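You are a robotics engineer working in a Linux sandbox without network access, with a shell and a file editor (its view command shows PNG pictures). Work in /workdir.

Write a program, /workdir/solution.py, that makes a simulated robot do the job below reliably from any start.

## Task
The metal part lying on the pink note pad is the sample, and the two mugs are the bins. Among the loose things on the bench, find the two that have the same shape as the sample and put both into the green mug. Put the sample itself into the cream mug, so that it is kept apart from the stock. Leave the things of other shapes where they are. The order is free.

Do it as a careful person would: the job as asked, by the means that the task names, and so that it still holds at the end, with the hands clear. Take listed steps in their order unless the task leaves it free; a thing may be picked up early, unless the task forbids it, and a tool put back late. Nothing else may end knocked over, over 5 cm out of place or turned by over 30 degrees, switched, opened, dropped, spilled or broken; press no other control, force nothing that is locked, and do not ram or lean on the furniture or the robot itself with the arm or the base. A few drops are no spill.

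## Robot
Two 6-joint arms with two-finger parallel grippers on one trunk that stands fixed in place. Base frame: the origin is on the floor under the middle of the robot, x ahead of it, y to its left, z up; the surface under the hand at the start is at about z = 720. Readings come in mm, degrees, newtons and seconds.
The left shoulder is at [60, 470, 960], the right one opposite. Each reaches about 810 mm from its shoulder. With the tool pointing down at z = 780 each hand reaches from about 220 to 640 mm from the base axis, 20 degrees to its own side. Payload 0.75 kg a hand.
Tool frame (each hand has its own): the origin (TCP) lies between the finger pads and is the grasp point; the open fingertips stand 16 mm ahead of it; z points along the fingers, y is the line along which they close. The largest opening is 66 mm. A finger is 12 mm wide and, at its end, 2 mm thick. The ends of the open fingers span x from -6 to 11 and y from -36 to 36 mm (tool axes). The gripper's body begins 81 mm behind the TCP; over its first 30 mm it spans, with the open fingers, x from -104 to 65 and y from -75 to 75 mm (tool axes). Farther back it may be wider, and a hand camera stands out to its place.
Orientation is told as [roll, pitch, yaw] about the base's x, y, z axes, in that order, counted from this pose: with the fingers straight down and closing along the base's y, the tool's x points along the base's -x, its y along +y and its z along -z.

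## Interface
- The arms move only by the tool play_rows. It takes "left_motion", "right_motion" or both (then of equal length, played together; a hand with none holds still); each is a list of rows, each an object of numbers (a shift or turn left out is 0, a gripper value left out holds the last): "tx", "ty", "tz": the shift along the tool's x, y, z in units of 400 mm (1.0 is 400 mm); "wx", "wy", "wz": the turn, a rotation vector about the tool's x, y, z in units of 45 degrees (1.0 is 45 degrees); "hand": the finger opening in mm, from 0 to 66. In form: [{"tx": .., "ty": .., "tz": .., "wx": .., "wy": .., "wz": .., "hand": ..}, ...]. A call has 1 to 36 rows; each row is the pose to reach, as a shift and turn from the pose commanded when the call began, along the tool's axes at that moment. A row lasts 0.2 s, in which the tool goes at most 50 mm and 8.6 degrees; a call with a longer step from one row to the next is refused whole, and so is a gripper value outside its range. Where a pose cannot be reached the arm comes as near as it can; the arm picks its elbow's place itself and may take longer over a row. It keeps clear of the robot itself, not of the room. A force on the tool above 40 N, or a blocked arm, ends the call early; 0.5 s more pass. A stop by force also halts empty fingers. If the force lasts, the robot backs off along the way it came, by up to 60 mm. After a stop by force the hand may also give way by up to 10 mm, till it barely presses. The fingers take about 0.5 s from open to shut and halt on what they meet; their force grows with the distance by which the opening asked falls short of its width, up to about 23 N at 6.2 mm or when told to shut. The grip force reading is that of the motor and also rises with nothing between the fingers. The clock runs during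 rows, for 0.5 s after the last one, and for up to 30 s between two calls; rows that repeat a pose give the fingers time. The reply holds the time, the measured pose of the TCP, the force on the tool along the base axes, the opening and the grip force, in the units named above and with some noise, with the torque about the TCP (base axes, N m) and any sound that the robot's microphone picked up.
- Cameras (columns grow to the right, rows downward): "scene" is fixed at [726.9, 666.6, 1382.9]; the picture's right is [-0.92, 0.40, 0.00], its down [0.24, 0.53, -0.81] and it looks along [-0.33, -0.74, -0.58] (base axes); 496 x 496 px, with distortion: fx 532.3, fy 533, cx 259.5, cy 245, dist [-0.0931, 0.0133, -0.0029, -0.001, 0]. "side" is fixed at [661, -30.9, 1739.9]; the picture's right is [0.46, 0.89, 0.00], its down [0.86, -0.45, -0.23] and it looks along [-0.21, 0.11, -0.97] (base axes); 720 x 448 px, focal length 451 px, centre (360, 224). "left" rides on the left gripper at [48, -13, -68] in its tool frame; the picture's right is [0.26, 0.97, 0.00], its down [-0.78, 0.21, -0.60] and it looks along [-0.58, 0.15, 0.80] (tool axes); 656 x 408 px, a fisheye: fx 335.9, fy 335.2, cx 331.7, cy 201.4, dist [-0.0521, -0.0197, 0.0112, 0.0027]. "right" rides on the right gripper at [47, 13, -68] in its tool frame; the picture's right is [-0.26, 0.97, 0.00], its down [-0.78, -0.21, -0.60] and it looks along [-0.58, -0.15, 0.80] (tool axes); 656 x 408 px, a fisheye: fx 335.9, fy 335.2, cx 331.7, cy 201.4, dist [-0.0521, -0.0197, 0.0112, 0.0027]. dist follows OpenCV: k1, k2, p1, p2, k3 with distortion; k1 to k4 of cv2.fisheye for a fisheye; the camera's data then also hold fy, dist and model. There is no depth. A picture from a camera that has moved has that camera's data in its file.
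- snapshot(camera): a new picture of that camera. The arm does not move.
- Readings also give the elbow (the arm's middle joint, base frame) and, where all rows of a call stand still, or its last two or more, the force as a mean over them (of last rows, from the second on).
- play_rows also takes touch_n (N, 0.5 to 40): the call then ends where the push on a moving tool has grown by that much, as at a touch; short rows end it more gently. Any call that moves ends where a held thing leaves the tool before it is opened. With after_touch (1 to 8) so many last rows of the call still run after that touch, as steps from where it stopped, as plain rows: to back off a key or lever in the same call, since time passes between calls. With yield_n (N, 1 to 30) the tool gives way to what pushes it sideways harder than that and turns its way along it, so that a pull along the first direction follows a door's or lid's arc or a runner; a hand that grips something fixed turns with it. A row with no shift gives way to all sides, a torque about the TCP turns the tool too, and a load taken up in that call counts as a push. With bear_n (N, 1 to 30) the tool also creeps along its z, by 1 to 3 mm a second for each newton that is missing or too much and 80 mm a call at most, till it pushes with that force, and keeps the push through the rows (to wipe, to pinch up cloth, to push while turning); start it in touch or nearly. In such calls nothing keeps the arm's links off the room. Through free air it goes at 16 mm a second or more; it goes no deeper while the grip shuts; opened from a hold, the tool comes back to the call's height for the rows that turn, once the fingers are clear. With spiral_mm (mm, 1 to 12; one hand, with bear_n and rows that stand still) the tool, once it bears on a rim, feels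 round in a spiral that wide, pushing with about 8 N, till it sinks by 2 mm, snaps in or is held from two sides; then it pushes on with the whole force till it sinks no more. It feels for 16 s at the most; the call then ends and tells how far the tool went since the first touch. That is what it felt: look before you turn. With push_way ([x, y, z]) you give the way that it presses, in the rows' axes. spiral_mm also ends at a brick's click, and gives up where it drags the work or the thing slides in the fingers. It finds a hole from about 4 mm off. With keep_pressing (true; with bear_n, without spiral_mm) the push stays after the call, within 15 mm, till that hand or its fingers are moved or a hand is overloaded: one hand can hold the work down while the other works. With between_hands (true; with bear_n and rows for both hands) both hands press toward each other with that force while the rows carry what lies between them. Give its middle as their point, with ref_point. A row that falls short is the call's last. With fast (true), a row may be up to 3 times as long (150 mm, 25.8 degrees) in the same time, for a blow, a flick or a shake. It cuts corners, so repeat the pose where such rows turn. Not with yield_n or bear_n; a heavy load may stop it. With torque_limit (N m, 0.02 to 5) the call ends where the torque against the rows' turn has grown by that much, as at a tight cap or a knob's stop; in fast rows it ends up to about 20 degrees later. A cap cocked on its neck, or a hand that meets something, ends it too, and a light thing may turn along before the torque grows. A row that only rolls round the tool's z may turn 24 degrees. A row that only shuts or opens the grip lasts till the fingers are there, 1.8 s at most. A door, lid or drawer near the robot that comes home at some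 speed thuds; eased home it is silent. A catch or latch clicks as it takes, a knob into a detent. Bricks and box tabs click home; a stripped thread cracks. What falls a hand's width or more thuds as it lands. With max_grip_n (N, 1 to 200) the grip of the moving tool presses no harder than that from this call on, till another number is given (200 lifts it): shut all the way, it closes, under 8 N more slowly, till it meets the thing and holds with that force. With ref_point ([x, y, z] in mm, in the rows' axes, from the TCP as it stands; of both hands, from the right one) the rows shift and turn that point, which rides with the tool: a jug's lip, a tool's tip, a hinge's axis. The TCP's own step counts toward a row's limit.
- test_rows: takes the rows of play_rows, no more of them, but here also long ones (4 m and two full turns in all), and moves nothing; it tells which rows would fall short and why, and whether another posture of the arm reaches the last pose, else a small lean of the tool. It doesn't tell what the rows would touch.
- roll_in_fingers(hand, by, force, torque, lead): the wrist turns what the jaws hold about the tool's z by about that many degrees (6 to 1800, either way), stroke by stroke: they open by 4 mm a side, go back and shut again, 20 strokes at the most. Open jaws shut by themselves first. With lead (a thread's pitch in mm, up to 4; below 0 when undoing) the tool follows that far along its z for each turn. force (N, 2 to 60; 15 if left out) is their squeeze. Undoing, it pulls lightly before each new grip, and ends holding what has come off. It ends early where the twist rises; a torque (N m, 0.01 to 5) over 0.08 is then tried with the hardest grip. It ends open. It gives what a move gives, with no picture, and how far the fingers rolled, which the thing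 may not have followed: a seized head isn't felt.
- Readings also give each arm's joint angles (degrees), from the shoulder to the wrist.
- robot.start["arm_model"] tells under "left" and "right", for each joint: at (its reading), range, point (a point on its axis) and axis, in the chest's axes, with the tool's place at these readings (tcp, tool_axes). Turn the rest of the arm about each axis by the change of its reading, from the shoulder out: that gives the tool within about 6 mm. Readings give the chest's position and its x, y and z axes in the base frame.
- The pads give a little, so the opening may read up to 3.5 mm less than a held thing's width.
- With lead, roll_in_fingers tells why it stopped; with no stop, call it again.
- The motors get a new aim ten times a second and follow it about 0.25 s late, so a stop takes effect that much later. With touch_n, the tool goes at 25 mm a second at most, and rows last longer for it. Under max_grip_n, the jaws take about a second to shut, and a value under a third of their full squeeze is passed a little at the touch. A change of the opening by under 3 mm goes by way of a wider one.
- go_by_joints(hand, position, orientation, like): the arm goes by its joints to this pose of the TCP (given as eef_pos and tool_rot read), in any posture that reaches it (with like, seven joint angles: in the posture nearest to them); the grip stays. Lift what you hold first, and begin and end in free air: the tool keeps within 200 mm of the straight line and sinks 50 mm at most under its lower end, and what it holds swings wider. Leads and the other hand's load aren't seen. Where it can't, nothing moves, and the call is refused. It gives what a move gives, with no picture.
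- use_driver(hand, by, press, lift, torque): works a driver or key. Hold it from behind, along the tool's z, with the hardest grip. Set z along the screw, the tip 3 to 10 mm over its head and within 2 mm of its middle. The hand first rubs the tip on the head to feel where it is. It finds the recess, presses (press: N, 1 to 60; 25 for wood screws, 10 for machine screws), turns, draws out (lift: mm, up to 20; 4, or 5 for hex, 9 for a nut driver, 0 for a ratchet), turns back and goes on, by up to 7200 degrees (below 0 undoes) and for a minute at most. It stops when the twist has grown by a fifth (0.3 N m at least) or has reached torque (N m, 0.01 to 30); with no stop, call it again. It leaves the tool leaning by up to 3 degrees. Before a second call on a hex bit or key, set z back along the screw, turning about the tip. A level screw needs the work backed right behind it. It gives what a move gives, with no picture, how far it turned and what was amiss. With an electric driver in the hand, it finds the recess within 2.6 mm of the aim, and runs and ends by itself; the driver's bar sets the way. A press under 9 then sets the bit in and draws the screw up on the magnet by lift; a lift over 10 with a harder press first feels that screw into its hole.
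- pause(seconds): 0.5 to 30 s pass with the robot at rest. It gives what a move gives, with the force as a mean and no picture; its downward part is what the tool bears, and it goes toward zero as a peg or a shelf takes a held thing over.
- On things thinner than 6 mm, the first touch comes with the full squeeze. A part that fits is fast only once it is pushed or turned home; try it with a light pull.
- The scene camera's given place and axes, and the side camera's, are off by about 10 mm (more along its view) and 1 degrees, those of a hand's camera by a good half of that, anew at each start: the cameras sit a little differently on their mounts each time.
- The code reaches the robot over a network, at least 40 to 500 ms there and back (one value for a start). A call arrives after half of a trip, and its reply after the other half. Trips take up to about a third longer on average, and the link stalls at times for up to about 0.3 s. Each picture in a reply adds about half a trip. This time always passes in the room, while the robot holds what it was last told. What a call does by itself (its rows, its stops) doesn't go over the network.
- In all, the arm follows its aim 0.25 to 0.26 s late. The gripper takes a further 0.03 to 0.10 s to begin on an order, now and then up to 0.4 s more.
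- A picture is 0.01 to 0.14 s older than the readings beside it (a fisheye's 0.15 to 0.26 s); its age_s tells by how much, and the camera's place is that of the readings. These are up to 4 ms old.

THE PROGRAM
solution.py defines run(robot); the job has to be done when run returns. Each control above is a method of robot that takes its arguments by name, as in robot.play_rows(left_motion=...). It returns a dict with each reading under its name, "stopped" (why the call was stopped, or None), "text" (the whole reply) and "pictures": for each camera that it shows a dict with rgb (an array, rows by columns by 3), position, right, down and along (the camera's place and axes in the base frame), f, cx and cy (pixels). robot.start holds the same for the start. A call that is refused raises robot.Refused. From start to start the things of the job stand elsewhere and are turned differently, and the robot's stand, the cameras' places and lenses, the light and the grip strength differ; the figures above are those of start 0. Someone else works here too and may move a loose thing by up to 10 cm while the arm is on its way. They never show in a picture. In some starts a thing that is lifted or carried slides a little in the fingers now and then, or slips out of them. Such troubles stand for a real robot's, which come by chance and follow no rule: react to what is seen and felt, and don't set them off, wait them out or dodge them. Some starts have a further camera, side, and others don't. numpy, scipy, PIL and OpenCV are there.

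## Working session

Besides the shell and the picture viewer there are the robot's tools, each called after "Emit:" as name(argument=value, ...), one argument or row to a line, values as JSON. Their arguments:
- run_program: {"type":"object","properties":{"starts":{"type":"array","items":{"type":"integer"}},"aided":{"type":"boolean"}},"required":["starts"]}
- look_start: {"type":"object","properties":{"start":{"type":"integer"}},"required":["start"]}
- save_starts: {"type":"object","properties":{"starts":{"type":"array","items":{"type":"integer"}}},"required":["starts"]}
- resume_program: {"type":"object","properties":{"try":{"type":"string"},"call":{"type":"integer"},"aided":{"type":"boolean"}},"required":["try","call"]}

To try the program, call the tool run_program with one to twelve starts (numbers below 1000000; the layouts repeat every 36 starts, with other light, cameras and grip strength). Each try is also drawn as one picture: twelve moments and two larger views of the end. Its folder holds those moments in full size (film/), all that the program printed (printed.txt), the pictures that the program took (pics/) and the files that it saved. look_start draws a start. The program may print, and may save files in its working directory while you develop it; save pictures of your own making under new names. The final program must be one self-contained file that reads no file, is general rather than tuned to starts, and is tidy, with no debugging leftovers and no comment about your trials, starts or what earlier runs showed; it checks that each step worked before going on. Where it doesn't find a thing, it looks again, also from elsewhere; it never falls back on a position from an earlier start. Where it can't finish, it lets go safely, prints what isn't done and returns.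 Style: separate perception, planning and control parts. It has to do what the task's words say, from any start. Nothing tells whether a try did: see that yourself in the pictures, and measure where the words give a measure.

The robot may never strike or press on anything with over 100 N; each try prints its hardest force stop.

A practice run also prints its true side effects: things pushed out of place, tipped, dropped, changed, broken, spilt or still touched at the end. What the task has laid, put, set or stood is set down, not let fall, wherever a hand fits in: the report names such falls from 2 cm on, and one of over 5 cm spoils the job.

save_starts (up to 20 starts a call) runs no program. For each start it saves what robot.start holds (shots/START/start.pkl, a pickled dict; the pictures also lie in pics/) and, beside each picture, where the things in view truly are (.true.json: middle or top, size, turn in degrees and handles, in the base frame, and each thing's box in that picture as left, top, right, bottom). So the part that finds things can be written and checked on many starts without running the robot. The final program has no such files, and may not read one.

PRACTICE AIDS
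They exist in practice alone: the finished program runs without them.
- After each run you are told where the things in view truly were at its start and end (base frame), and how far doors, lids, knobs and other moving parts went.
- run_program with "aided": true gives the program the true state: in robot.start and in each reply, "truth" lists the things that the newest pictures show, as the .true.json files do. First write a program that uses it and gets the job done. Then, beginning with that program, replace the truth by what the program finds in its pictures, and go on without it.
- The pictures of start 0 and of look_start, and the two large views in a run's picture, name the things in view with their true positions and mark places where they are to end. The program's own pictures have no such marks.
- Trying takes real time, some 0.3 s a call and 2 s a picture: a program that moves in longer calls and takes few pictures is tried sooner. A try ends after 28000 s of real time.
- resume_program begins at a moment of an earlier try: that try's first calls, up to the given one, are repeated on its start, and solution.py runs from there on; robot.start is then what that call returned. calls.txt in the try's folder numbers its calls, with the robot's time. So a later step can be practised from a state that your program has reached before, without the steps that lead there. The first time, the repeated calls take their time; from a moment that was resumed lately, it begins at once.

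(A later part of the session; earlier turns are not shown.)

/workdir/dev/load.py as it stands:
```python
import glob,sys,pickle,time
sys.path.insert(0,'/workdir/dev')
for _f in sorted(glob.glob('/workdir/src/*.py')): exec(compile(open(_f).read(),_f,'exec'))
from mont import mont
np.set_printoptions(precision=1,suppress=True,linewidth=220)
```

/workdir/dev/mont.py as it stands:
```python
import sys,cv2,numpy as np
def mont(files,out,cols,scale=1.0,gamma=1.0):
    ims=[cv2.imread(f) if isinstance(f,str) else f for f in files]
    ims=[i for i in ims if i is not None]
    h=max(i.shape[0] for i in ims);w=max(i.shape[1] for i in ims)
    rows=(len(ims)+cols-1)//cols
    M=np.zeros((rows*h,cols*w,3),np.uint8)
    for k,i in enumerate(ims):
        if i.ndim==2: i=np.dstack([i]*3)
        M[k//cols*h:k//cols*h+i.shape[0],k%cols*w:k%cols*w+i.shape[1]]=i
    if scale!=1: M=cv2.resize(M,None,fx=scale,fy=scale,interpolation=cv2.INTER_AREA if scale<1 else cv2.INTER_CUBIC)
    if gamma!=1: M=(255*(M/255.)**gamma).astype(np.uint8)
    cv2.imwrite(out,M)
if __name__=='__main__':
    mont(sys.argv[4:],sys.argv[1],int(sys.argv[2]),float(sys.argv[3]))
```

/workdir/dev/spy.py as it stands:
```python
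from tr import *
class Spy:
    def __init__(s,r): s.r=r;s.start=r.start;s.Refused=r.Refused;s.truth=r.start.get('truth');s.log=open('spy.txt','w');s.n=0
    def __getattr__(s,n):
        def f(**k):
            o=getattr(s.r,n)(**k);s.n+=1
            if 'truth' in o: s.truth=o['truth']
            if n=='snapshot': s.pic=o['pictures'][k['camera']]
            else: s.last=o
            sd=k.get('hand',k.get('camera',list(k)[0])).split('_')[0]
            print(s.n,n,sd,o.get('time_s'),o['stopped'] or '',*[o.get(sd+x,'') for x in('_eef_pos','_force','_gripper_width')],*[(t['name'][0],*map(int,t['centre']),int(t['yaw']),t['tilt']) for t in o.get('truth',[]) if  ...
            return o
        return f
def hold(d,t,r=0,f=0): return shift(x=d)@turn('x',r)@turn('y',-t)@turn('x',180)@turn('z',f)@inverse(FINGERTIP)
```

```bash
cd /workdir && cat src/d_plan.py src/e_control.py
```

```text
# ======================================================================================
# Planning
# ======================================================================================

FINGERTIP = shift(1.0, 0.0, 16.2)
# Spheres (x, y, z, radius) that cover a finger, the gripper's body and a spoon, each in its own frame.
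FINGER_SPHERES = np.array([[3, 1.5, 12, 4], [1, 4, 0, 9], [0, 8, -15, 14], [-1, 13, -35, 21], [2, 19, -58, 26]], float)
BODY_SPHERES = np.array([[0, -45, -100, 32], [0, 45, -100, 32], [0, 0, -110, 38], [0, 0, -155, 38],
                         [0, 0, -200, 42], [-80, 0, -105, 34], [-45, 0, -118, 30], [48, 0, -84, 26]], float)
SPOON_SPHERES = np.array([[x, 0, spoon_height(x), 5] for x in range(4, 100, 11)] + [[110, 0, 8, 13], [127, 0, 8, 13]])
GRASP_OPENING = 22.0
OVER_SPOON, OVER_MUG = shift(z=45), shift(z=110)


def hand_spheres(opening):
    finger = FINGER_SPHERES + [0, opening / 2, 0, 0]
    return np.vstack([finger, finger * [1, -1, 1, 1], BODY_SPHERES])


def carried(pose, spheres):
    return np.c_[transform(pose, spheres[:, :3]), spheres[:, 3]]


def forearm_points(model, joints):
    elbow, wrist, _ = model.frames(joints)
    return np.linspace(place(elbow), place(wrist), 5, endpoint=False, axis=-2)


def arm_spheres(model, joints, margin=12):
    """Spheres round an arm's hand and forearm, in the base frame."""
    forearm = np.c_[forearm_points(model, joints), np.full(5, 45)]
    return np.vstack([carried(model.true_pose(joints), hand_spheres(FULL_OPENING)), forearm]) + [0, 0, 0, margin]


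class Room:
    """Distances from the things that a hand must not run into."""

    def __init__(self, bench, mugs, spheres=()):
        self.bench, self.mugs = bench, list(mugs)
        handles = [carried(spoon, SPOON_SPHERES[:4]) for mug in self.mugs for spoon in mug.spoons]
        self.spheres = np.vstack([np.zeros((0, 4)), *handles, *spheres])

    def gaps(self, centres, radii, entered=None):
        """Free space round each set of spheres; the entered mug counts as hollow."""
        beyond = np.maximum(np.maximum(PLATFORM[0] - centres, centres - PLATFORM[1]), 0)
        gap = length(beyond)
        for mug in self.mugs:
            offset = centres - mug.rim
            out, up = length(offset[..., :2]) - MUG_RADIUS, np.maximum(offset[..., 2], 0)
            gap = np.minimum(gap, np.hypot(np.maximum(abs(out + 2) - 2 if mug is entered else out, 0), up))
            ear = offset @ turn("z", mug.ear)[:3, :3] - [45, 0, -40]
            gap = np.minimum(gap, np.hypot(np.maximum(length(ear[..., ::2]) - 26, 0), ear[..., 1]) - 8)
        for *centre, radius in self.spheres:
            gap = np.minimum(gap, length(centres - centre) - radius)
        return (gap - radii).min(-1)

    def headroom(self, centres, radii):
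        """Free space between each set of spheres and what lies on the bench."""
        ground = self.bench.height_at(centres) if self.bench else BENCH_Z + MUG_HEIGHT
        return (centres[..., 2] - radii - ground).min(-1)

    def hand_gap(self, tool, opening, entered=None):
        spheres = hand_spheres(opening)
        return np.minimum(self.gaps(transform(tool, spheres[:, :3]), spheres[:, 3], entered),
                          self.headroom(transform(tool, BODY_SPHERES[:, :3]), BODY_SPHERES[:, 3]))


def all_holds():
    """Ways to hold a spoon by its handle: tool poses in the spoon's frame, and the costs of their slants."""
    along, tilt, roll, flip = combinations([40, 47, 55, 65, 76], np.arange(-40, 36, 5),
                                           [0, -6, 6, -12, 12, -20, 20, -30, 30], [0, 180])
    raised = GRASP_OPENING / 2 * np.sin(np.radians(abs(roll)))
    tools = (shift(along, 0, raised) @ turn("x", roll) @ turn("y", -tilt) @ turn("x", 180) @ turn("z", flip)
             @ inverse(FINGERTIP))
    deep = spoon_height(along) - raised > 4.2
    return tools[deep], ((roll / 4.5) ** 2 + flip / 120 + ((tilt - 5) / 14) ** 2)[deep]


HOLDS, SLANT_COSTS = all_holds()


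def hold_costs(failures):
    """The cost of each hold; after failed grasps another part of the handle is favoured."""
    favoured = (47, 47, 55, 65, 40, 76)[failures % 6]
    return SLANT_COSTS + abs(place(HOLDS @ FINGERTIP)[:, 0] - favoured) / 6


def footing(spoon):
    """The level frame, on its ground, of a lying spoon."""
    x, y, z = middle(spoon)
    return shift(x, y, max(z - 7, BENCH_Z)) @ turn("z", bearing_of(spoon[:3, 0])) @ shift(-SPOON_LENGTH / 2)


def lift_off(room, spoon):
    """The shifts that lift a spoon; one that reaches under the platform is first drawn out, away from the mugs."""
    out = PLATFORM[1][0] + 18 - transform(spoon, SPOON_SPHERES[:, :3])[:, 0].min()
    if out <= 0:
        return [shift(z=55)]
    from_mug = min((middle(spoon) - mug.rim for mug in room.mugs), key=length)
    aside = out * np.sign(from_mug[1]) * (length(from_mug) < 260)
    return [shift(z=22), shift(out, aside, 22), shift(out, aside, 55)]


def shortfall(value, least, ample):
    """A cost that is nought from an ample value on and endless below the least."""
    return np.where(value >= least, 4 * np.clip((ample - value) / (ample - least), 0, 1) ** 2, np.inf)


def posture_cost(model, tools, bend=1):
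    """How ill an arm suits these tool poses: near a limit, or with the wrist nearly straight."""
    joints = model.joints_for(tools, bend)
    return shortfall(model.slack(joints), 3, 15) + shortfall(abs(joints[..., 4]), 12, 30)


def grasp_costs(model, room, tools, shifts=(OVER_SPOON,)):
    """Costs of taking these tool poses at the bench, and of the shifted poses that lead to and from them."""
    costs = posture_cost(model, tools)
    able = np.isfinite(costs)
    if able.any():
        poses = np.array([np.eye(4), *shifts])[:, None] @ tools[able]
        costs[able] += (posture_cost(model, poses[1:]).max(0)
                        + shortfall(room.hand_gap(poses, GRASP_OPENING).min(0), 6, 25))
    return costs


@dataclass(eq=False)
class Insertion:
    """The tool pose at which a spoon is let go in a mug, and the bend of the wrist that reaches it."""
    cost: float
    tool: np.ndarray
    bend: int


def plan_insertion(model, room, mug, hold, joints=None):
    """The best way to stand the held spoon in a mug; with joints, one near that posture."""
    heading, lean, drop = combinations(np.arange(0, 360, 10), [0, 8, 15, 21, -8, -15, -21], [6, 12, 18, 32])
    floor = mug.rim - [0, 0, MUG_HEIGHT - MUG_FLOOR]
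    for spoon in mug.spoons[:1]:
        floor = floor + 7 * unit(spoon[:3, 0] * [1, 1, 0]) + [0, 0, 6]
    tools = (shift(*floor) @ turn("z", heading) @ shift(z=drop + 38 * np.cos(np.radians(lean)))
             @ turn("y", 90 - lean) @ shift(38 - SPOON_LENGTH, 0, -8)
             @ (hold if hold[2, 2] < 0 else TURNED_OVER @ hold))
    common = (lean / 20) ** 2 + (drop / 14) ** 2 + (np.degrees(np.arccos(-tools[:, 2, 2])) / 70) ** 2
    best = Insertion(np.inf, tools[0], 1)
    for bend in (1, -1):
        costs = common + posture_cost(model, tools, bend) + (bend < 0)
        able, costs = tools[np.isfinite(costs)], costs[np.isfinite(costs)]
        if not len(able):
            continue
        descent = shift(z=np.array([[0], [30]])) @ able
        costs += (posture_cost(model, OVER_MUG @ able, bend)
                  + shortfall(room.hand_gap(descent, GRASP_OPENING, mug).min(0), 3, 14))
        if joints is not None:
            costs += np.nan_to_num(abs(model.joints_for(OVER_MUG @ able, bend) - joints).max(-1)) / 60
        if costs.min() < best.cost:
            best = Insertion(costs.min(), able[costs.argmin()], bend)
    return best


@dataclass(eq=False)
class Transfer:
    """One pick and place: into the mug, or on to a spot of the bench from which that is easier."""
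    cost: float = np.inf
    side: str = ""
    hold: np.ndarray = None
    spot: np.ndarray = None


def pick_costs(model, room, spoon, failures):
    shifts = [OVER_SPOON] + lift_off(room, spoon)
    return hold_costs(failures) + grasp_costs(model, room, footing(spoon) @ HOLDS, shifts)


def plan_direct(picks, room, mug):
    best = Transfer()
    for model, costs in picks.items():
        for index in np.argsort(costs)[:40]:
            if costs[index] + 1 >= best.cost:
                break
            cost = costs[index] + plan_insertion(model, room, mug, HOLDS[index]).cost
            if cost < best.cost:
                best = Transfer(cost, model.side, HOLDS[index])
    return best


def plan_staging(picks, room, mug, spoon, free_space):
    """The best way to lay a spoon on a bare spot from which one of the arms can take it to the mug."""
    x, y, heading = combinations(np.arange(280, 561, 20), np.arange(-300, 301, 20), np.arange(0, 360, 20))
    spots = shift(x, y, BENCH_Z) @ turn("z", heading) @ shift(x=-SPOON_LENGTH / 2)
    centres = transform(spots, SPOON_SPHERES[:, :3])
    costs = (shortfall(free_space(centres).min(-1), 22, 50) + shortfall(room.gaps(centres, 0), 30, 60)
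             + length(centres.mean(1) - middle(spoon)) / 150)
    spots, costs = spots[np.isfinite(costs)], costs[np.isfinite(costs)]
    onward, plain = np.full(len(spots), np.inf), hold_costs(0)
    for model, index in itertools.product(picks, np.flatnonzero(plain <= 0.7)):
        insertion = plan_insertion(model, room, mug, HOLDS[index]).cost
        if np.isfinite(insertion):
            onward = np.minimum(onward, insertion + plain[index] + grasp_costs(model, room, spots @ HOLDS[index]))
    costs += onward
    order = np.argsort(costs)[:min(1200, np.isfinite(costs).sum())]
    spots, costs, best = spots[order], costs[order], Transfer()
    for model, pick in picks.items() if len(spots) else ():
        for index in np.argsort(pick)[:30]:
            if pick[index] + costs[0] >= best.cost:
                break
            totals = pick[index] + costs + grasp_costs(model, room, spots @ HOLDS[index])
            if totals.min() < best.cost:
                best = Transfer(totals.min(), model.side, HOLDS[index], spots[totals.argmin()])
    return best


def plan_transfer(models, room, spoon, mug, free_space, failures, detour=4.0):
    picks = {model: pick_costs(model, room, spoon, failures) for model in models}
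    direct = plan_direct(picks, room, mug)
    if direct.cost < detour + 3:
        return direct
    staged = plan_staging(picks, room, mug, spoon, free_space)
    return staged if staged.cost + detour < direct.cost else direct


def route_is_free(model, room, stops, spheres):
    """Whether the way through these postures keeps clear of the room, its very ends allowed for."""
    path = np.vstack([np.linspace(first, last, 25) for first, last in zip(stops, stops[1:])])
    centres = transform(model.true_pose(path), spheres[:, :3])
    for gap in (room.gaps(centres, spheres[:, 3]), room.headroom(centres, spheres[:, 3]),
                room.gaps(forearm_points(model, path), 45)):
        needed = [min(gap[end], 15) - 4 + length(centres - centres[end]).min(-1) / 8 for end in (0, -1)]
        if np.any(gap < np.minimum(np.minimum(*needed), 22)):
            return False
    return True


def plan_route(model, room, start, goal, spheres):
    """Postures to pass from one to another: directly, or with the hand raised at the ends or on the way."""
    def exits(joints):
        offsets = shift([0, 0, 60, -60], 0, [60, 130, 60, 60])
        raised = model.joints_for(offsets @ model.true_pose(joints), 1 if joints[4] >= 0 else -1)
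        return [[]] + [[stop] for stop in raised if model.slack(stop) > 1 and abs(stop - joints).max() < 70]

    def extent(route):
        tips = place(model.forward(np.array([start] + route)))
        return length(np.diff(tips, axis=0)).sum() + 60 * len(route)

    routes = []
    for first, last in itertools.product(exits(start), exits(goal)):
        halfway = (([start] + first)[-1] + (last + [goal])[0]) / 2
        bypasses = [halfway + [0, -rise, fold, 0, 0, 0] for rise, fold in ((8, 0), (16, 0), (28, 0), (30, 25))]
        for between in [[]] + [[stop] for stop in bypasses if model.slack(stop) > 1]:
            routes.append(first + between + last + [goal])
    return next((route for route in sorted(routes, key=extent)
                 if route_is_free(model, room, [start] + route, spheres)), None)


def aimed_tools(model, target, distance, bearing, elevation, spin):
    """Tool poses that have the target in the free part of the hand camera's picture."""
    gaze = shift(*place(model.mount)) @ turn("y", -21)
    return (shift(*target) @ turn("z", bearing) @ turn("y", 90 + elevation) @ turn("z", spin)
            @ shift(z=-distance) @ inverse(gaze))


def plan_look(sight, room, points, preference, elevations=(45, 58, 72, 88)):
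    """A posture from which a hand's camera sees the points; the preference prices each direction and posture."""
    model, target = sight.model, points.mean(0)
    distance, bearing, elevation, spin = combinations((230, 290, 360, 440, 530), np.arange(0, 360, 20), elevations,
                                                      np.arange(0, 360, 30))
    tools = aimed_tools(model, target, distance, bearing, elevation, spin)
    cameras, joints = tools @ model.mount, np.nan_to_num(model.joints_for(tools))
    costs = (posture_cost(model, tools) + distance / 70 + shortfall(place(tools)[:, 2] - BENCH_Z, 100, 140)
             + preference(unit(place(cameras) - target), joints))
    best = np.argsort(costs)[:500]
    tools, cameras, joints, costs = tools[best], cameras[best], joints[best], costs[best]
    framed = sample(cv2.erode(sight.free, np.ones((31, 31))), sight.lens.project(transform(inverse(cameras), points)))
    rays = np.linspace(points, place(cameras)[:, None], 12, endpoint=False, axis=-2)[..., 1:, :]
    costs += (12 * (1 - framed * (room.gaps(rays, 0) > 3)).mean(-1)
              + shortfall(room.hand_gap(tools, FULL_OPENING), 25, 55)
              + shortfall(room.gaps(forearm_points(model, joints), 45), 25, 40))
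    return joints[costs.argmin()] if np.isfinite(costs.min()) else None


# Where the left camera looks first (x, y, distance, bearing, elevation, spin); the right one mirrors it.
SURVEY = np.array([(450, 380, 370, 80, 90, 30), (560, 130, 380, -35, 70, -90), (480, 220, 330, 110, 85, 65),
                   (640, 80, 350, -45, 60, -25), (520, 20, 380, -70, 60, -90), (300, 60, 360, -10, 75, -20),
                   (270, 290, 360, -160, 90, -45), (420, 60, 350, 170, 88, -25), (270, 100, 340, -170, 68, -20)])


def survey_postures(model, repeat):
    """Postures that look over the whole bench, a little different ones each time."""
    mirror = np.array([1, model.outward, 1, model.outward, 1, model.outward])
    change = [(0, 0, 0, 0, 0, 0), (-20, 35, 0, 0, 0, 20), (10, 45, -15, 0, 0, -20)][repeat % 3]
    postures = [model.joints_for(aimed_tools(model, (x, y, BENCH_Z), *aim)) for x, y, *aim in (SURVEY + change) * mirror]
    return [joints for joints in postures if model.slack(joints) > 0]


def rest_posture(model):
    return model.joints_for(shift(330, model.shoulder[1], 1080) @ FINGERS_DOWN)


# ======================================================================================
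# Control
# ======================================================================================

class Setback(Exception):
    """A step did not work out."""


class Arm:
    """Brings one soft, sticky arm to true poses, and takes its camera's pictures."""

    def __init__(self, robot, side):
        self.robot, self.side = robot, side
        self.model = ArmModel(robot.start, side)
        self.opening = FULL_OPENING
        self.command = self.model.read_pose(robot.start)
        self.sense = np.zeros(6)
        self.load = None
        self.take(robot.start)
        self.sight = View(robot.start["pictures"][side], self.model, self.joints, FULL_OPENING)

    def take(self, reply):
        self.joints = self.model.exact_joints(reply)
        self.width = reply[self.side + "_gripper_width"]

    @property
    def pose(self):
        return self.model.true_pose(self.joints)

    @property
    def bend(self):
        return 1 if self.joints[4] >= 0 else -1

    def aim(self, joints, last):
        """The joints to ask for so that, coming from the last ones, the arm comes to rest at these."""
        self.sense = np.clip(self.sense + (joints - last) / 0.1, -1, 1)
        load = np.r_[0, self.model.levers(joints) / [500, 300, 90, 90], 0]
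        sag = [0, 0.31, 0, 0, 0, 0] + load * [0, 0.85, 0.32, 0.6, 0.3, 0]
        friction = [0.14, 0.48, 0.36, 0.08, 0.2, 0.22] + load * [0, 0.48, 0, 0, 0, 0]
        return joints - sag + friction * self.sense

    def finish(self, reply, command, may_stop=False):
        self.take(reply)
        self.command = self.model.read_pose(reply) if reply["stopped"] else command
        if reply["stopped"] and not may_stop:
            raise Setback(f"the {self.side} arm stopped: {reply['stopped']}")
        return bool(reply["stopped"])

    def swing(self, joints, stride=80):
        """Go to a posture through free air, no joint turning by more than the stride in one call."""
        count = int(abs(joints - self.joints).max() / stride) + 1
        for stop in np.linspace(self.joints, joints, count + 1)[1:]:
            aim = np.clip(self.aim(stop, self.joints), *self.model.limits)
            command = self.model.forward(aim)
            try:
                self.finish(self.robot.go_by_joints(hand=self.side, position=place(command).tolist(),
                                                    orientation=reading_angles(command).tolist(),
                                                    like=self.model.robot_joints(aim)), command)
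            except self.robot.Refused as refusal:
                if stride < 25:
                    raise Setback(f"the {self.side} arm has no way there: {refusal}") from refusal
                self.swing(stop, stride / 2)

    def play(self, commands, openings, may_stop=False, **options):
        """Send commanded poses as rows; tells whether the call was stopped."""
        rows = []
        for command, opening in zip(commands, openings):
            change = inverse(self.command) @ command
            values = np.r_[place(change) / 400, turn_vector(change) / 45, opening]
            rows.append(dict(zip(("tx", "ty", "tz", "wx", "wy", "wz", "hand"), values.tolist())))
        try:
            reply = self.robot.play_rows(**{self.side + "_motion": rows}, **options)
        except self.robot.Refused as refusal:
            raise Setback(f"the {self.side} arm's move was refused: {refusal}") from refusal
        self.opening = openings[-1]
        return self.finish(reply, commands[-1], may_stop)

    def glide(self, pose, step=18.0, touch=None):
        """Go straight to a true pose, so many mm in each row; tells whether a touch ended that early."""
        start, last, commands = self.pose, self.joints, []
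        change = inverse(start) @ pose
        change = np.r_[place(change), turn_vector(change)]
        count = min(int(max(length(change[:3]) / step, length(change[3:]) / 5)) + 1, 34)
        for share in np.arange(1, count + 1) / count:
            joints = self.model.joints_for(start @ nudge(change * share), self.bend)
            if self.model.slack(joints) < 0 or abs(joints - last).max() > 25:
                raise Setback(f"the {self.side} arm cannot follow the line")
            commands.append(self.model.forward(self.aim(joints, last)))
            last = joints
        options = {"touch_n": touch, "may_stop": True} if touch else {}
        return self.play(commands + commands[-1:], [self.opening] * (count + 1), **options)

    def land(self, pose):
        """Stand the fingertips lightly on the ground, which is near the height of this pose."""
        self.glide(shift(z=10) @ pose, 10)
        below = shift(z=-4) @ pose
        if not self.glide(below, 2.5, touch=25):
            pressed = place(self.pose)[2] - place(below)[2]
            self.play([shift(z=np.clip(pressed - 2, 0, 8)) @ self.command], [self.opening])

    def grip(self, *openings):
        self.play([self.command] * len(openings), openings)

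    @property
    def holds_something(self):
        return self.opening == 0 and self.width > 1

    def check_grip(self):
        if not 2.8 < self.width < 10.5:
            raise Setback(f"the {self.side} fingers stand {self.width} mm apart, which is no spoon's handle")

    def release(self):
        """Open the fingers a little; a spoon that they held is from now on taken to lie below them."""
        if self.load:
            spoon = footing(self.pose @ inverse(self.load.hold))
            spoon[2, 3] = BENCH_Z
            self.load.errand.spoon, self.load = spoon, None
        self.grip(max(self.width + 6, 12), *[max(self.width + 6, GRASP_OPENING)] * 3)

    def look(self):
        self.take(self.robot.pause(seconds=0.5))
        picture = self.robot.snapshot(camera=self.side)["pictures"][self.side]
        return View(picture, self.model, self.joints, self.width)
```

```bash
cd /workdir && cat src/f_job.py; cat dev/harness.py dev/tr.py dev/sol_dev.py
```

```text
# ======================================================================================
# The job
# ======================================================================================

@dataclass(eq=False)
class Errand:
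    """One spoon, where it was last known to be, and the mug that it belongs in."""
    name: str
    mug: str
    spoon: np.ndarray = None
    failures: int = 0
    done: bool = False
    looked_from: list = field(default_factory=list)


@dataclass(eq=False)
class Load:
    """The spoon that a hand holds: the tool's pose on it, and a tool pose that lays it back."""
    errand: Errand
    hold: np.ndarray
    origin: np.ndarray


class Job:
    def __init__(self, robot):
        self.arms = {side: Arm(robot, side) for side in SIDES}
        self.errands = [Errand("the sample", "cream"), Errand("the first matching spoon", "green"),
                        Errand("the second matching spoon", "green")]
        self.mugs = {}
        self.bench = None
        self.surveys = 0

    # Moving about

    def partner(self, arm):
        return next(other for other in self.arms.values() if other is not arm)

    def room(self, arm=None, more=()):
        """What there is to keep clear of; for an arm, that includes the other one and its load."""
        spheres = list(more)
        if arm:
            other = self.partner(arm)
            spheres.append(arm_spheres(other.model, other.joints))
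            if other.load:
                spheres.append(carried(other.pose @ inverse(other.load.hold), SPOON_SPHERES))
        return Room(self.bench, self.mugs.values(), spheres)

    def travel(self, arm, joints):
        spheres = hand_spheres(max(arm.opening, arm.width))
        if arm.load:
            spheres = np.vstack([spheres, carried(inverse(arm.load.hold), SPOON_SPHERES)])
        route = plan_route(arm.model, self.room(arm), arm.joints, joints, spheres) if arm.model.slack(joints) > 0 else None
        if route is None:
            raise Setback(f"the {arm.side} arm has no free way")
        for stop in route:
            arm.swing(stop)

    def rest(self, arm):
        if abs(arm.joints - rest_posture(arm.model)).max() > 4:
            self.travel(arm, rest_posture(arm.model))

    # Looking

    def look_at(self, arm, points, count, looked_from):
        """Views of some points, each from another direction than the last few."""
        def preference(directions, joints):
            apart = np.degrees(np.arccos(np.clip(directions @ np.reshape(looked_from[-3:], (-1, 3)).T, -1, 1)))
            return 4 * np.maximum(1 - apart / 45, 0).sum(-1) + abs(joints - arm.joints).max(-1) / 80

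        views = []
        for _ in range(count):
            posture = plan_look(arm.sight, self.room(arm), points, preference)
            if posture is None:
                raise Setback(f"the {arm.side} arm has no place to look from")
            self.travel(arm, posture)
            views.append(arm.look())
            looked_from.append(unit(place(views[-1].pose) - points.mean(0)))
        return views

    def survey(self):
        """Views of the whole bench from both hands."""
        views = []
        for arm in self.arms.values():
            self.rest(self.partner(arm))
            for posture in survey_postures(arm.model, self.surveys):
                self.travel(arm, posture)
                views.append(arm.look())
        self.surveys += 1
        return views

    def prepare(self):
        """Calibrate the arms by their pictures, and find the mugs and the spoons."""
        for arm in self.arms.values():
            arm.swing(rest_posture(arm.model))
        views = []
        for _ in range(3):
            views = views[-2 * len(SURVEY):] + self.survey()
            for arm in self.arms.values():
                arm.model.mount = fit_mount([view for view in views if view.model is arm.model])
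                arm.sight.locate()
            if calibrate([arm.model for arm in self.arms.values()], views):
                self.take_stock(views)
                if len(self.mugs) == 2 and all(errand.spoon is not None for errand in self.errands):
                    return

    def take_stock(self, views):
        """Bring all that is known up to date from a survey; gives the errands whose spoons it shows."""
        for mug in reversed(find_mugs(views)):
            self.note_mug(mug)
        spoons = find_spoons(views, list(self.mugs.values()))
        self.bench = BenchMap(views, spoons)
        sample_errand, pad = self.errands[0], self.bench.find_pad()
        if sample_errand.spoon is None:
            nearest = min(spoons, key=lambda spoon: length(middle(spoon) - pad)) if spoons and pad is not None else None
            if nearest is None or length(middle(nearest) - pad) > 120:
                return []
            sample_errand.spoon = nearest
        matches = self.identify(spoons)
        spare = [spoon for spoon in spoons if all(spoon is not taken for taken in matches.values())]
        matches.update(zip([errand for errand in self.errands if errand.spoon is None], spare))
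        for errand, spoon in matches.items():
            errand.spoon = spoon
        return list(matches)

    def identify(self, spoons):
        """Which of the spoons seen is whose: the pairing that needs the fewest and shortest moves."""
        errands = [errand for errand in self.errands if errand.spoon is not None and not errand.done]
        moves = [[length(middle(errand.spoon) - middle(spoon)) for spoon in spoons] for errand in errands]
        pairs = linear_sum_assignment(np.sqrt(np.reshape(moves, (len(errands), len(spoons)))))
        return {errands[i]: spoons[j] for i, j in zip(*pairs)}

    def note_mug(self, seen):
        known = self.mugs.setdefault(seen.colour, seen)
        known.spoons = [shift(*seen.rim - known.rim) @ spoon for spoon in known.spoons]
        known.rim, known.ear = seen.rim, seen.ear

    def inspect_mug(self, arm, mug):
        """Find a mug anew from close by; gives the views."""
        for _ in range(3):
            points = mug.rim + np.vstack([circle(55, 6) + [0, 0, 25], [0, 0, 5]])
            views = self.look_at(arm, points, 3, mug.looked_from)
            for seen in find_mugs(views, area_round(mug.rim)):
                if seen.colour == mug.colour:
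                    self.note_mug(seen)
                    return views
        raise Setback(f"the {mug.colour} mug is not to be seen")

    def examine(self, arm, errand):
        """Look for an errand's spoon from close by, round its last place; tells whether it is there."""
        self.rest(self.partner(arm))
        for _ in range(2):
            views = self.look_at(arm, transform(errand.spoon, SPOON_SPHERES[::2, :3]), 2, errand.looked_from)
            for mug in self.mugs.values():
                if mug_has_moved(views, mug):
                    self.inspect_mug(arm, mug)
            matches = self.identify(find_spoons(views, list(self.mugs.values()), area_round(middle(errand.spoon)), 8))
            if errand in matches:
                errand.spoon = matches[errand]
                return True
        return False

    def confirm(self, arm, errand):
        """Whether an errand's spoon stands in its mug, along with those that went before it."""
        mug = self.mugs[errand.mug]
        expected = sum(other.mug == errand.mug and (other.done or other is errand) for other in self.errands)
        self.rest(self.partner(arm))
        for _ in range(2):
            views = self.inspect_mug(arm, mug)
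            strays = self.identify(find_spoons(views, list(self.mugs.values()), area_round(mug.rim), 8))
            if errand in strays:
                errand.spoon = strays[errand]
                return False
            standing = standing_spoons(views, mug)
            if len(standing) >= expected:
                mug.spoons = standing[:expected]
                return True
        return False

    # Handling

    def plan(self, errand):
        others = [other.spoon for other in self.errands if not (other is errand or other.done or other.spoon is None)]
        return plan_transfer([arm.model for arm in self.arms.values()], self.room(), errand.spoon,
                             self.mugs[errand.mug], self.bench.free_space(others), errand.failures)

    def nearest_arm(self, point):
        return min(self.arms.values(), key=lambda arm: length(arm.model.shoulder - point))

    def pick(self, arm, errand, hold):
        arm.grip(GRASP_OPENING + 12)
        self.travel(arm, arm.model.joints_for(OVER_SPOON @ footing(errand.spoon) @ hold))
        spoon = spoon_below(past_mugs([arm.look()], list(self.mugs.values())), errand.spoon)
        if spoon is None:
            raise Setback(f"{errand.name} is no longer under the hand")
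        errand.spoon = spoon
        errand.failures += 1
        arm.grip(GRASP_OPENING)
        arm.land(footing(spoon) @ hold)
        arm.grip(14, 0, 0)
        arm.check_grip()
        way_up = lift_off(self.room(), spoon) @ arm.pose
        arm.load = Load(errand, inverse(spoon) @ arm.pose, shift(z=-55) @ way_up[-1])
        for tool in way_up:
            arm.glide(tool, 12)
        arm.check_grip()

    def set_down(self, arm, tool):
        """Lay the held spoon on the bench, with the tool at this pose."""
        self.travel(arm, arm.model.joints_for(shift(z=55) @ tool))
        arm.check_grip()
        arm.land(tool)
        arm.release()
        arm.glide(OVER_SPOON @ tool)
        arm.grip(FULL_OPENING)

    def post_watcher(self, arm, mug, insertion):
        """Bring the free hand's camera to where it sees, from the side, the held spoon and the mug."""
        def preference(directions, _):
            return 7 * (1 - abs(directions @ insertion.tool[:3, 1]))

        watcher = self.partner(arm)
        lowered = arm_spheres(arm.model, arm.model.joints_for(insertion.tool, insertion.bend))
        spoon = transform(arm.pose @ inverse(arm.load.hold), SPOON_SPHERES[[0, 6, 8, 9, 10], :3])
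        points = np.vstack([spoon, mug.rim + circle(MUG_RADIUS, 4)])
        posture = plan_look(watcher.sight, self.room(watcher, [lowered]), points, preference, (15, 25, 35, 50))
        if posture is None:
            raise Setback(f"the {watcher.side} arm has no place to watch from")
        self.travel(watcher, posture)

    def bring_over(self, arm, mug):
        """Hold the spoon, bowl down, over the mug's mouth; gives the insertion that lies straight below."""
        insertion = plan_insertion(arm.model, self.room(arm), mug, arm.load.hold, arm.joints)
        if not np.isfinite(insertion.cost):
            raise Setback(f"the {mug.colour} mug cannot be reached with this hold")
        self.travel(arm, arm.model.joints_for(OVER_MUG @ insertion.tool, insertion.bend))
        arm.check_grip()
        return insertion

    def line_up(self, arm, mug):
        """Bring the held spoon over the mug until the other hand's camera shows both as they are taken to be."""
        watcher = self.partner(arm)
        for _ in range(5):
            self.rest(watcher)
            insertion = self.bring_over(arm, mug)
            self.post_watcher(arm, mug, insertion)
            views = [arm.look(), watcher.look()]
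            arm.check_grip()
            if mug_has_moved(views[1:], mug):
                self.inspect_mug(watcher, mug)
                continue
            hold = measure_hold(views, arm.pose, arm.width, arm.load.hold)
            if hold is None:
                raise Setback("the spoon cannot be made out in the fingers")
            slid = length(place(inverse(hold) @ SPOON_TIP) - place(inverse(arm.load.hold) @ SPOON_TIP))
            arm.load.hold = hold
            if slid < 25:
                return self.bring_over(arm, mug)
        raise Setback(f"the spoon does not come to rest over the {mug.colour} mug")

    def insert(self, arm, mug):
        """Stand the held spoon in a mug and take the hand away."""
        watcher = self.partner(arm)
        for _ in range(3):
            tool = self.line_up(arm, mug).tool
            arm.glide(shift(z=60) @ tool, 8)
            if not mug_has_moved([watcher.look()], mug):
                arm.glide(tool, 4, touch=25)
                if place(arm.pose)[2] < place(tool)[2] + 20:
                    break
            arm.glide(OVER_MUG @ tool)
        else:
            raise Setback(f"the spoon does not go down into the {mug.colour} mug")
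        arm.check_grip()
        arm.release()
        arm.glide(OVER_MUG @ tool, 12)
        arm.grip(FULL_OPENING)

    def recover(self, arm):
        """Put back what a hand still holds, and bring it up into free air, open."""
        if arm.load and arm.holds_something:
            self.rest(self.partner(arm))
            self.set_down(arm, arm.load.origin)
        if arm.opening < FULL_OPENING:
            arm.release()
            if place(arm.pose)[2] < BENCH_Z + 170:
                arm.glide(OVER_SPOON @ arm.pose)
            arm.grip(FULL_OPENING)

    def recover_arms(self):
        for arm, _ in itertools.product(self.arms.values(), range(3)):
            try:
                self.recover(arm)
            except Setback as setback:
                print(f"While recovering: {setback}.")

    def attempt(self, errand):
        """Take an errand one step on from wherever its spoon now is."""
        mug, assumed = self.mugs[errand.mug], errand.spoon
        transfer = self.plan(errand)
        arm = self.arms.get(transfer.side) or self.nearest_arm(middle(assumed))
        if not self.examine(arm, errand):
            if errand not in self.take_stock(self.survey()):
                errand.done = self.confirm(self.nearest_arm(mug.rim), errand)
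            return
        moved = length(transform(errand.spoon, HANDLE_LINE) - transform(assumed, HANDLE_LINE)).max()
        if moved > 6:
            transfer = self.plan(errand)
        if not transfer.side:
            raise Setback(f"neither arm can take {errand.name} to its mug")
        if moved > 60 or transfer.side != arm.side:
            return
        self.pick(arm, errand, transfer.hold)
        if transfer.spot is None:
            self.insert(arm, mug)
            errand.done = self.confirm(arm, errand)
        else:
            self.set_down(arm, transfer.spot @ transfer.hold)
            errand.failures = 0

    def work(self):
        self.prepare()
        for errand in self.errands:
            for _ in range(12):
                if errand.done or errand.spoon is None or errand.mug not in self.mugs:
                    break
                try:
                    self.attempt(errand)
                except Setback as setback:
                    print(f"With {errand.name}: {setback}.")
                    self.recover_arms()
        for arm in self.arms.values():
            self.rest(arm)


def run(robot):
    job = Job(robot)
    try:
        job.work()
    except Setback as setback:
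        print(f"Stopped: {setback}.")
        job.recover_arms()
    for errand in job.errands:
        print(f"{'Done' if errand.done else 'NOT done'}: {errand.name} into the {errand.mug} mug.")
from spy import *
import load,traceback,inspect
def harness(robot,patch=None):
    robot=Spy(robot);LOG=[];CALLS=[];out=open('job.txt','w');J=[]
    def say(*a): print('%3d'%robot.n,*a,file=out,flush=True)
    load.print=lambda *a:(say('PRINT',*a),None if a[0].startswith('Done') else print(robot.n,str(a[0])[:150]))
    sp=lambda p:'None' if p is None else '(%.0f %.0f %.0f y%.0f p%.0f%s)'%(*middle(p),bearing_of(p[:3,0]),np.degrees(np.arcsin(p[2,0])),' OVER' if p[2,2]<0 else '')
    look=Arm.look
    def spied(a):
        v=look(a);v.index=len(LOG)
        LOG.append(dict(tag=[f.function for f in inspect.stack()[1:] if f.function not in('look_at','f')][0],n=robot.n,side=a.side,pic={k:x for k,x in robot.pic.items() if k!='rgb'},png=cv2.imencode('.png',robot.pic['rgb'])[1],joints=a.joints,width=a.width,truth=robot.truth));return v
    Arm.look=spied
    def wrap(name,show):
        g=getattr(load,name)
        def f(views,*a):
            t=time.time();r=g(views,*a);I=[v.index for v in views];CALLS.append((name,I,copy.deepcopy(a),copy.deepcopy(r)));x=show(r,views,*a)
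            if x is not None: say(name,'%d-%d'%(I[0],I[-1]),x)
            return r
        setattr(load,name,f)
    wrap('find_spoons',lambda r,V,m,*a:[sp(p)+'%.2f'%spoon_likeness(views_of(past_mugs(V,m),place(p@shift(116,0,9)),30),p) for p in r])
    wrap('find_mugs',lambda r,*a:[(m.colour,m.rim.round(),int(m.ear)) for m in r])
    wrap('spoon_below',lambda r,V,p:(sp(r),(100*LYING_SPOON.support(V,p if r is None else r,.8)).round()))
    wrap('measure_hold',lambda r,V,T,w,h:(w,hd(h),None if r is None else (hd(r),(100*HELD_SPOON.support(V,T@inverse(r),.7)).round())))
    wrap('standing_spoons',lambda r,V,m:[sp(p)+str((100*STANDING_SPOON.support([v.past([],(m.rim,34)) for v in V],p,.7)).round()) for p in r])
    wrap('mug_has_moved',lambda r,V,m:(m.colour,r,(refine_rim(V,m.rim,3)[0]-m.rim).round(),round(refine_rim(V,m.rim,3)[1],2)) if r or len(V)==1 else None)
    def method(cls,name,show):
        g=getattr(cls,name)
        def f(s,*a):
            r=g(s,*a);say(name,show(r,s,*a));return r
        setattr(cls,name,f)
    method(Job,'__init__',lambda r,s,*a:J.append(s))
    method(Job,'plan',lambda r,s,e:e.name+' '+desc(r))
    method(Job,'bring_over',lambda r,s,a,m:'%.1f bend %d tip %s pitch %.0f'%(r.cost,r.bend,(place(r.tool@inverse(a.load.hold)@SPOON_TIP)-m.rim+[0,0,88]).round(),np.degrees(np.arccos(-r.tool[2,2]))))
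    method(Arm,'land',lambda r,a,p:(place(a.pose)-place(p),place(a.pose@FINGERTIP)[2].round(1),robot.last[a.side+'_force']))
    method(Arm,'release',lambda r,a:robot.last[a.side+'_force'])
    g=load.adjust_bundle;load.adjust_bundle=lambda *a:(lambda r:(say('bundle',r),r)[1])(g(*a))
    np.set_printoptions(legacy='1.25')
    if patch: patch(robot,say)
    try: load.run(robot)
    except Exception: say(traceback.format_exc());print(traceback.format_exc()[-700:])
    finally:
        pickle.dump(dict(start=robot.start,log=LOG,calls=CALLS,cal={s:(a.model.mount,a.model.errors) for s,a in J[0].arms.items()}),open('data.pkl','wb'))
from load import *
def from_truth(T):
    mugs=[Mug(np.array(t['centre'][:2]+[815.])-19*turn('z',t['yaw'])[:3,0],t['yaw'],'') for t in T if t['name']=='mug']
    mugs.sort(key=lambda m:-m.rim[1])
    sp=[shift(*t['centre'][:2],730 if t['centre'][2]>732 else 720)@turn('z',t['yaw'])@shift(-70) for t in T if t['name']=='teaspoon' and t['centre'][2]<750]
    sp.sort(key=lambda p:(p[2,3],-p[1,3]))
    return mugs,sp
def free_truth(T,skip):
    T=[t for t in T if t.get('centre') and t['centre'][2]>700 and length(np.array(t['centre'][:2])-place(skip@shift(70))[:2])>5]
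    def f(P):
        g=np.full(P.shape[:-1],100.)
        for t in T:
            s=np.array(t.get('size') or [60,60,10])[:2]/2;o=((P-t['centre'])@turn('z',t.get('yaw') or 0)[:3,:3])[...,:2]
            g=np.minimum(g,length(np.maximum(abs(o)-s,0)))
        return g
    return f
def hd(h):
    z=h[:3,2];return 'd%.0f z%.1f t%.0f r%.0f %s'%(*place(h@FINGERTIP)[::2],np.degrees(np.arcsin(z[0])),np.degrees(np.arctan2(z[1],-z[2])),'F' if h[0,0]<0 else '')
def desc(t):
    if t.hold is None: return 'NONE'
    return '%.1f %s %s'%(t.cost,t.side[0],hd(t.hold))+('' if t.spot is None else ' via %d %d %d'%(*place(t.spot@shift(70))[:2],turn_vector(t.spot)[2]))
def load_run(r):
    d=pickle.load(open(f'/workdir/runs/{r}/data.pkl','rb'));M={s:ArmModel(d['start'],s) for s in SIDES}
    for s in SIDES: M[s].mount,M[s].errors=d['cal'][s]
    V=[View(l['pic'],M[l['side']],l['joints'],l['width']) for l in d['log']]
    return d,M,V,d['log']
def gam(rgb,g=.6): return (255*(np.clip(rgb,0,255)[...,::-1]/255)**g).astype(np.uint8).copy()

def draw(v,items,im=None):
    im=gam(v.rgb) if im is None else im
    for P,c in items:
        for u in v.project(P): cv2.circle(im,tuple((u*16).astype(int).tolist()),14,c,-1,cv2.LINE_AA,4)
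    return im
def cut(im,u,r=110,s=2):
    return cv2.resize(cv2.getRectSubPix(im,(2*r,2*r),tuple(map(float,np.round(u)))),None,fx=s,fy=s,interpolation=cv2.INTER_CUBIC)

class Run:
    def __init__(s,r):
        r=r if 'start' in r else '%03d_start%s'%(int(r.split('_')[0]),r.split('_')[1])
        s.dir=f'/workdir/runs/{r}/';s.d=pickle.load(open(s.dir+'data.pkl','rb'));s.M={k:ArmModel(s.d['start'],k) for k in SIDES};s.L=s.d['log'];s.calls=s.d['calls']
        for k in SIDES: s.M[k].mount,s.M[k].errors=s.d['cal'][k]
    def view(s,i):
        l=s.L[i];return View(dict(l['pic'],rgb=cv2.imdecode(l['png'],1)),s.M[l['side']],l['joints'],l['width'])
    def views(s,I): return [s.view(i) for i in I]
import sys; sys.path.insert(0,'/workdir/dev')
from harness import harness as run
```

```bash
cd /workdir && cat dev/spy.py dev/load.py; cut -c1-260 runs/009_start0/job.txt | head -90; ls runs/009_start0 | head -20
```

```text
from tr import *
class Spy:
    def __init__(s,r): s.r=r;s.start=r.start;s.Refused=r.Refused;s.truth=r.start.get('truth');s.log=open('spy.txt','w');s.n=0
    def __getattr__(s,n):
        def f(**k):
            o=getattr(s.r,n)(**k);s.n+=1
            if 'truth' in o: s.truth=o['truth']
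            if n=='snapshot': s.pic=o['pictures'][k['camera']]
            else: s.last=o
            sd=k.get('hand',k.get('camera',list(k)[0])).split('_')[0]
            print(s.n,n,sd,o.get('time_s'),o['stopped'] or '',*[o.get(sd+x,'') for x in('_eef_pos','_force','_gripper_width')],*[(t['name'][0],*map(int,t['centre']),int(t['yaw']),t['tilt']) for t in o.get('truth',[]) if t['name'] in('mug','teaspoon')],file=s.log,flush=True)
            return o
        return f
def hold(d,t,r=0,f=0): return shift(x=d)@turn('x',r)@turn('y',-t)@turn('x',180)@turn('z',f)@inverse(FINGERTIP)
import glob,sys,pickle,time
sys.path.insert(0,'/workdir/dev')
for _f in sorted(glob.glob('/workdir/src/*.py')): exec(compile(open(_f).read(),_f,'exec'))
from mont import mont
np.set_printoptions(precision=1,suppress=True,linewidth=220)
  0 __init__ None
 60 bundle [ 55  99  34 110 143  81  63  83  69   2  67  38  59  71  63  50  75  62]
 60 find_mugs 0-17 [('green', array([613., 246., 815.]), 285), ('cream', array([ 646., -132.,  816.]), 54)]
 60 find_spoons 0-17 ['(322 -15 727 y-151 p0)0.57', '(468 206 728 y1 p1)0.55', '(501 -170 736 y-89 p1)0.47']
 60 plan the sample 3.0 r d47 z0.0 t5 r-0 
 66 find_spoons 18-19 ['(501 -170 737 y-90 p2)0.36', '(336 -11 725 y-143 p3)0.27']
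 70 spoon_below 20-20 ('(501 -168 736 y-90 p2)', array([62., 11., 27.,  0., -1.]))
 73 land (array([ 1.3,  2.3, -0.4]), 729.0, [12.4, 9.5, 0.9])
 75 PRINT With the sample: the right arm stopped: stopped in row 6 (right hand): the held thing left the tool; the commanded pose is now the measured one.
 76 release [0.0, -0.3, -0.4]
 78 plan the sample 3.4 r d47 z0.0 t5 r-0 
 84 find_spoons 21-22 ['(504 -164 736 y-90 p1)0.34']
 84 plan the sample 3.2 r d47 z0.0 t5 r-0 
 88 spoon_below 23-23 ('(507 -162 735 y-90 p1)', array([61., 27., 20.,  0., 15.]))
 92 land (array([0.9, 0.6, 0.8]), 729.0, [6.1, 3.1, 6.0])
 97 bring_over 4.7 bend 1 tip [ -4. -10.  12.] pitch 72
102 mug_has_moved 25-25 ('cream', False, array([-0.,  4.,  0.]), 0.68)
102 measure_hold 24-25 (6.4, 'd45 z1.4 t4 r12 ', ('d46 z1.9 t3 r1 ', array([63., 46., 45., 32., -1.])))
103 bring_over 3.3 bend 1 tip [-5. -9. 12.] pitch 72
106 mug_has_moved 26-26 ('cream', False, array([-0.,  3., -0.]), 0.59)
108 release [-12.3, -4.5, 5.7]
123 find_mugs 27-29 [('cream', array([ 647., -132.,  814.]), 48), ('cream', array([827., -96., 812.]), 132)]
123 find_spoons 27-29 []
123 standing_spoons 27-29 ['(656 -118 789 y-126 p-52 OVER)[36. 71. 35. -3. -7.]']
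123 plan the first matching spoon 2.4 l d47 z0.0 t10 r-0 
131 find_spoons 30-31 ['(322 -16 725 y-150 p-1)0.57']
135 spoon_below 32-32 ('None', array([-1.,  2.,  0.,  7., -0.]))
135 PRINT With the first matching spoon: the first matching spoon is no longer under the hand.
136 release [0.5, -0.6, 0.3]
138 plan the first matching spoon 2.4 l d47 z0.0 t10 r-0 
144 find_spoons 33-34 ['(400 -32 725 y-147 p-2)0.31']
144 plan the first matching spoon 3.2 r d47 z0.0 t-5 r-0  via 400 -40 -40
144 plan the first matching spoon 3.2 r d47 z0.0 t-5 r-0  via 400 -40 -40
152 find_spoons 35-36 ['(397 -33 727 y-145 p-0)0.48']
158 spoon_below 37-37 ('(397 -33 727 y-145 p-0)', array([65., 14., 71., 10.,  3.]))
162 land (array([0.8, 0.7, 0.5]), 720.5, [-16.7, -22.0, 7.4])
169 land (array([0.6, 0.7, 0.6]), 720.6, [-6.6, -8.7, 7.1])
170 release [-6.4, -7.3, 0.6]
172 plan the first matching spoon 2.3 l d47 z0.0 t20 r-0 
182 find_spoons 38-39 ['(399 -41 732 y-41 p2)0.34']
182 plan the first matching spoon 2.3 l d47 z0.0 t20 r-0 
188 spoon_below 40-40 ('(402 -39 733 y-39 p2)', array([54., 19., 31., -1.,  5.]))
192 land (array([ 0.2,  0.5, -3.9]), 721.8, [-8.3, 13.2, 5.4])
196 bring_over 2.9 bend 1 tip [1. 6. 6.] pitch 64
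202 mug_has_moved 42-42 ('green', False, array([-4., -0., -0.]), 0.66)
202 measure_hold 41-42 (6.1, 'd47 z-3.5 t18 r-13 ', ('d44 z2.2 t19 r-10 ', array([54., 21., 40., 74., -0.])))
203 bring_over 1.3 bend 1 tip [0. 6. 6.] pitch 63
206 mug_has_moved 43-43 ('green', False, array([-4., -1., -0.]), 0.63)
208 release [-15.1, 0.4, 4.9]
221 find_mugs 44-46 [('green', array([613., 246., 814.]), 288)]
221 find_spoons 44-46 ['(471 208 730 y1 p-2)0.60']
221 standing_spoons 44-46 ['(612 224 789 y83 p-61 OVER)[49. 81. 36. -4. -2.]']
221 plan the second matching spoon 1.7 l d47 z0.0 t10 r-0 
227 find_spoons 47-48 ['(469 207 727 y1 p0)0.43']
231 spoon_below 49-49 ('(468 207 727 y1 p0)', array([64., 11., 31.,  1.,  0.]))
235 land (array([-0.4, -1.5, -0.3]), 719.7, [-5.9, 3.5, 12.8])
237 PRINT With the second matching spoon: the left fingers stand 0.0 mm apart, which is no spoon's handle.
238 release [-3.5, 2.3, -0.6]
240 plan the second matching spoon 1.7 l d47 z0.0 t10 r-0 
246 find_spoons 50-51 ['(463 202 727 y1 p-0)0.50']
246 plan the second matching spoon 1.7 l d47 z0.0 t10 r-0 
250 spoon_below 52-52 ('(463 202 727 y2 p-0)', array([59., 15., 31., -0.,  3.]))
254 land (array([ 0. , -1. , -0.3]), 719.7, [-13.2, 10.1, 10.8])
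258 bring_over 3.2 bend 1 tip [ 3. 17. 12.] pitch 65
263 mug_has_moved 54-54 ('green', False, array([-1., -2.,  0.]), 0.72)
263 measure_hold 53-54 (6.1, 'd48 z1.1 t11 r-19 ', ('d47 z0.2 t12 r-13 ', array([44., 45., 60., 88.,  9.])))
264 bring_over 1.6 bend 1 tip [ 1. 13. 12.] pitch 70
267 mug_has_moved 55-55 ('green', False, array([-1., -2., -0.]), 0.59)
269 release [-16.8, 1.2, 7.3]
282 find_mugs 56-58 [('green', array([613., 246., 815.]), 285)]
282 find_spoons 56-58 []
282 standing_spoons 56-58 ['(616 224 790 y86 p-59 OVER)[40. 60. 47. -4. -3.]']
292 find_mugs 59-61 [('green', array([613., 246., 814.]), 285)]
292 find_spoons 59-61 []
292 standing_spoons 59-61 ['(611 224 789 y97 p-60 OVER)[39. 53. -3. -9.  3.]']
292 plan the second matching spoon NONE
298 find_spoons 62-63 ['(714 185 733 y95 p11 OVER)0.26']
298 plan the second matching spoon NONE
298 PRINT With the second matching spoon: neither arm can take the second matching spoon to its mug.
298 plan the second matching spoon NONE
304 find_spoons 64-65 []
312 find_spoons 66-67 []
372 find_mugs 68-85 [('green', array([613., 246., 815.]), 285), ('cream', array([ 647., -133.,  815.]), 48)]
372 find_spoons 68-85 ['(781 281 728 y-156 p-6)0.01']
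372 plan the second matching spoon NONE
381 find_spoons 86-87 []
390 find_spoons 88-89 []
448 find_mugs 90-107 [('cream', array([ 647., -132.,  815.]), 51), ('green', array([614., 245., 814.]), 288)]
448 find_spoons 90-107 []
459 find_mugs 108-110 [('green', array([614., 245., 814.]), 285)]
calls.txt
data.pkl
film
film.png
job.txt
pics
printed.txt
solution.py
spy.txt
```

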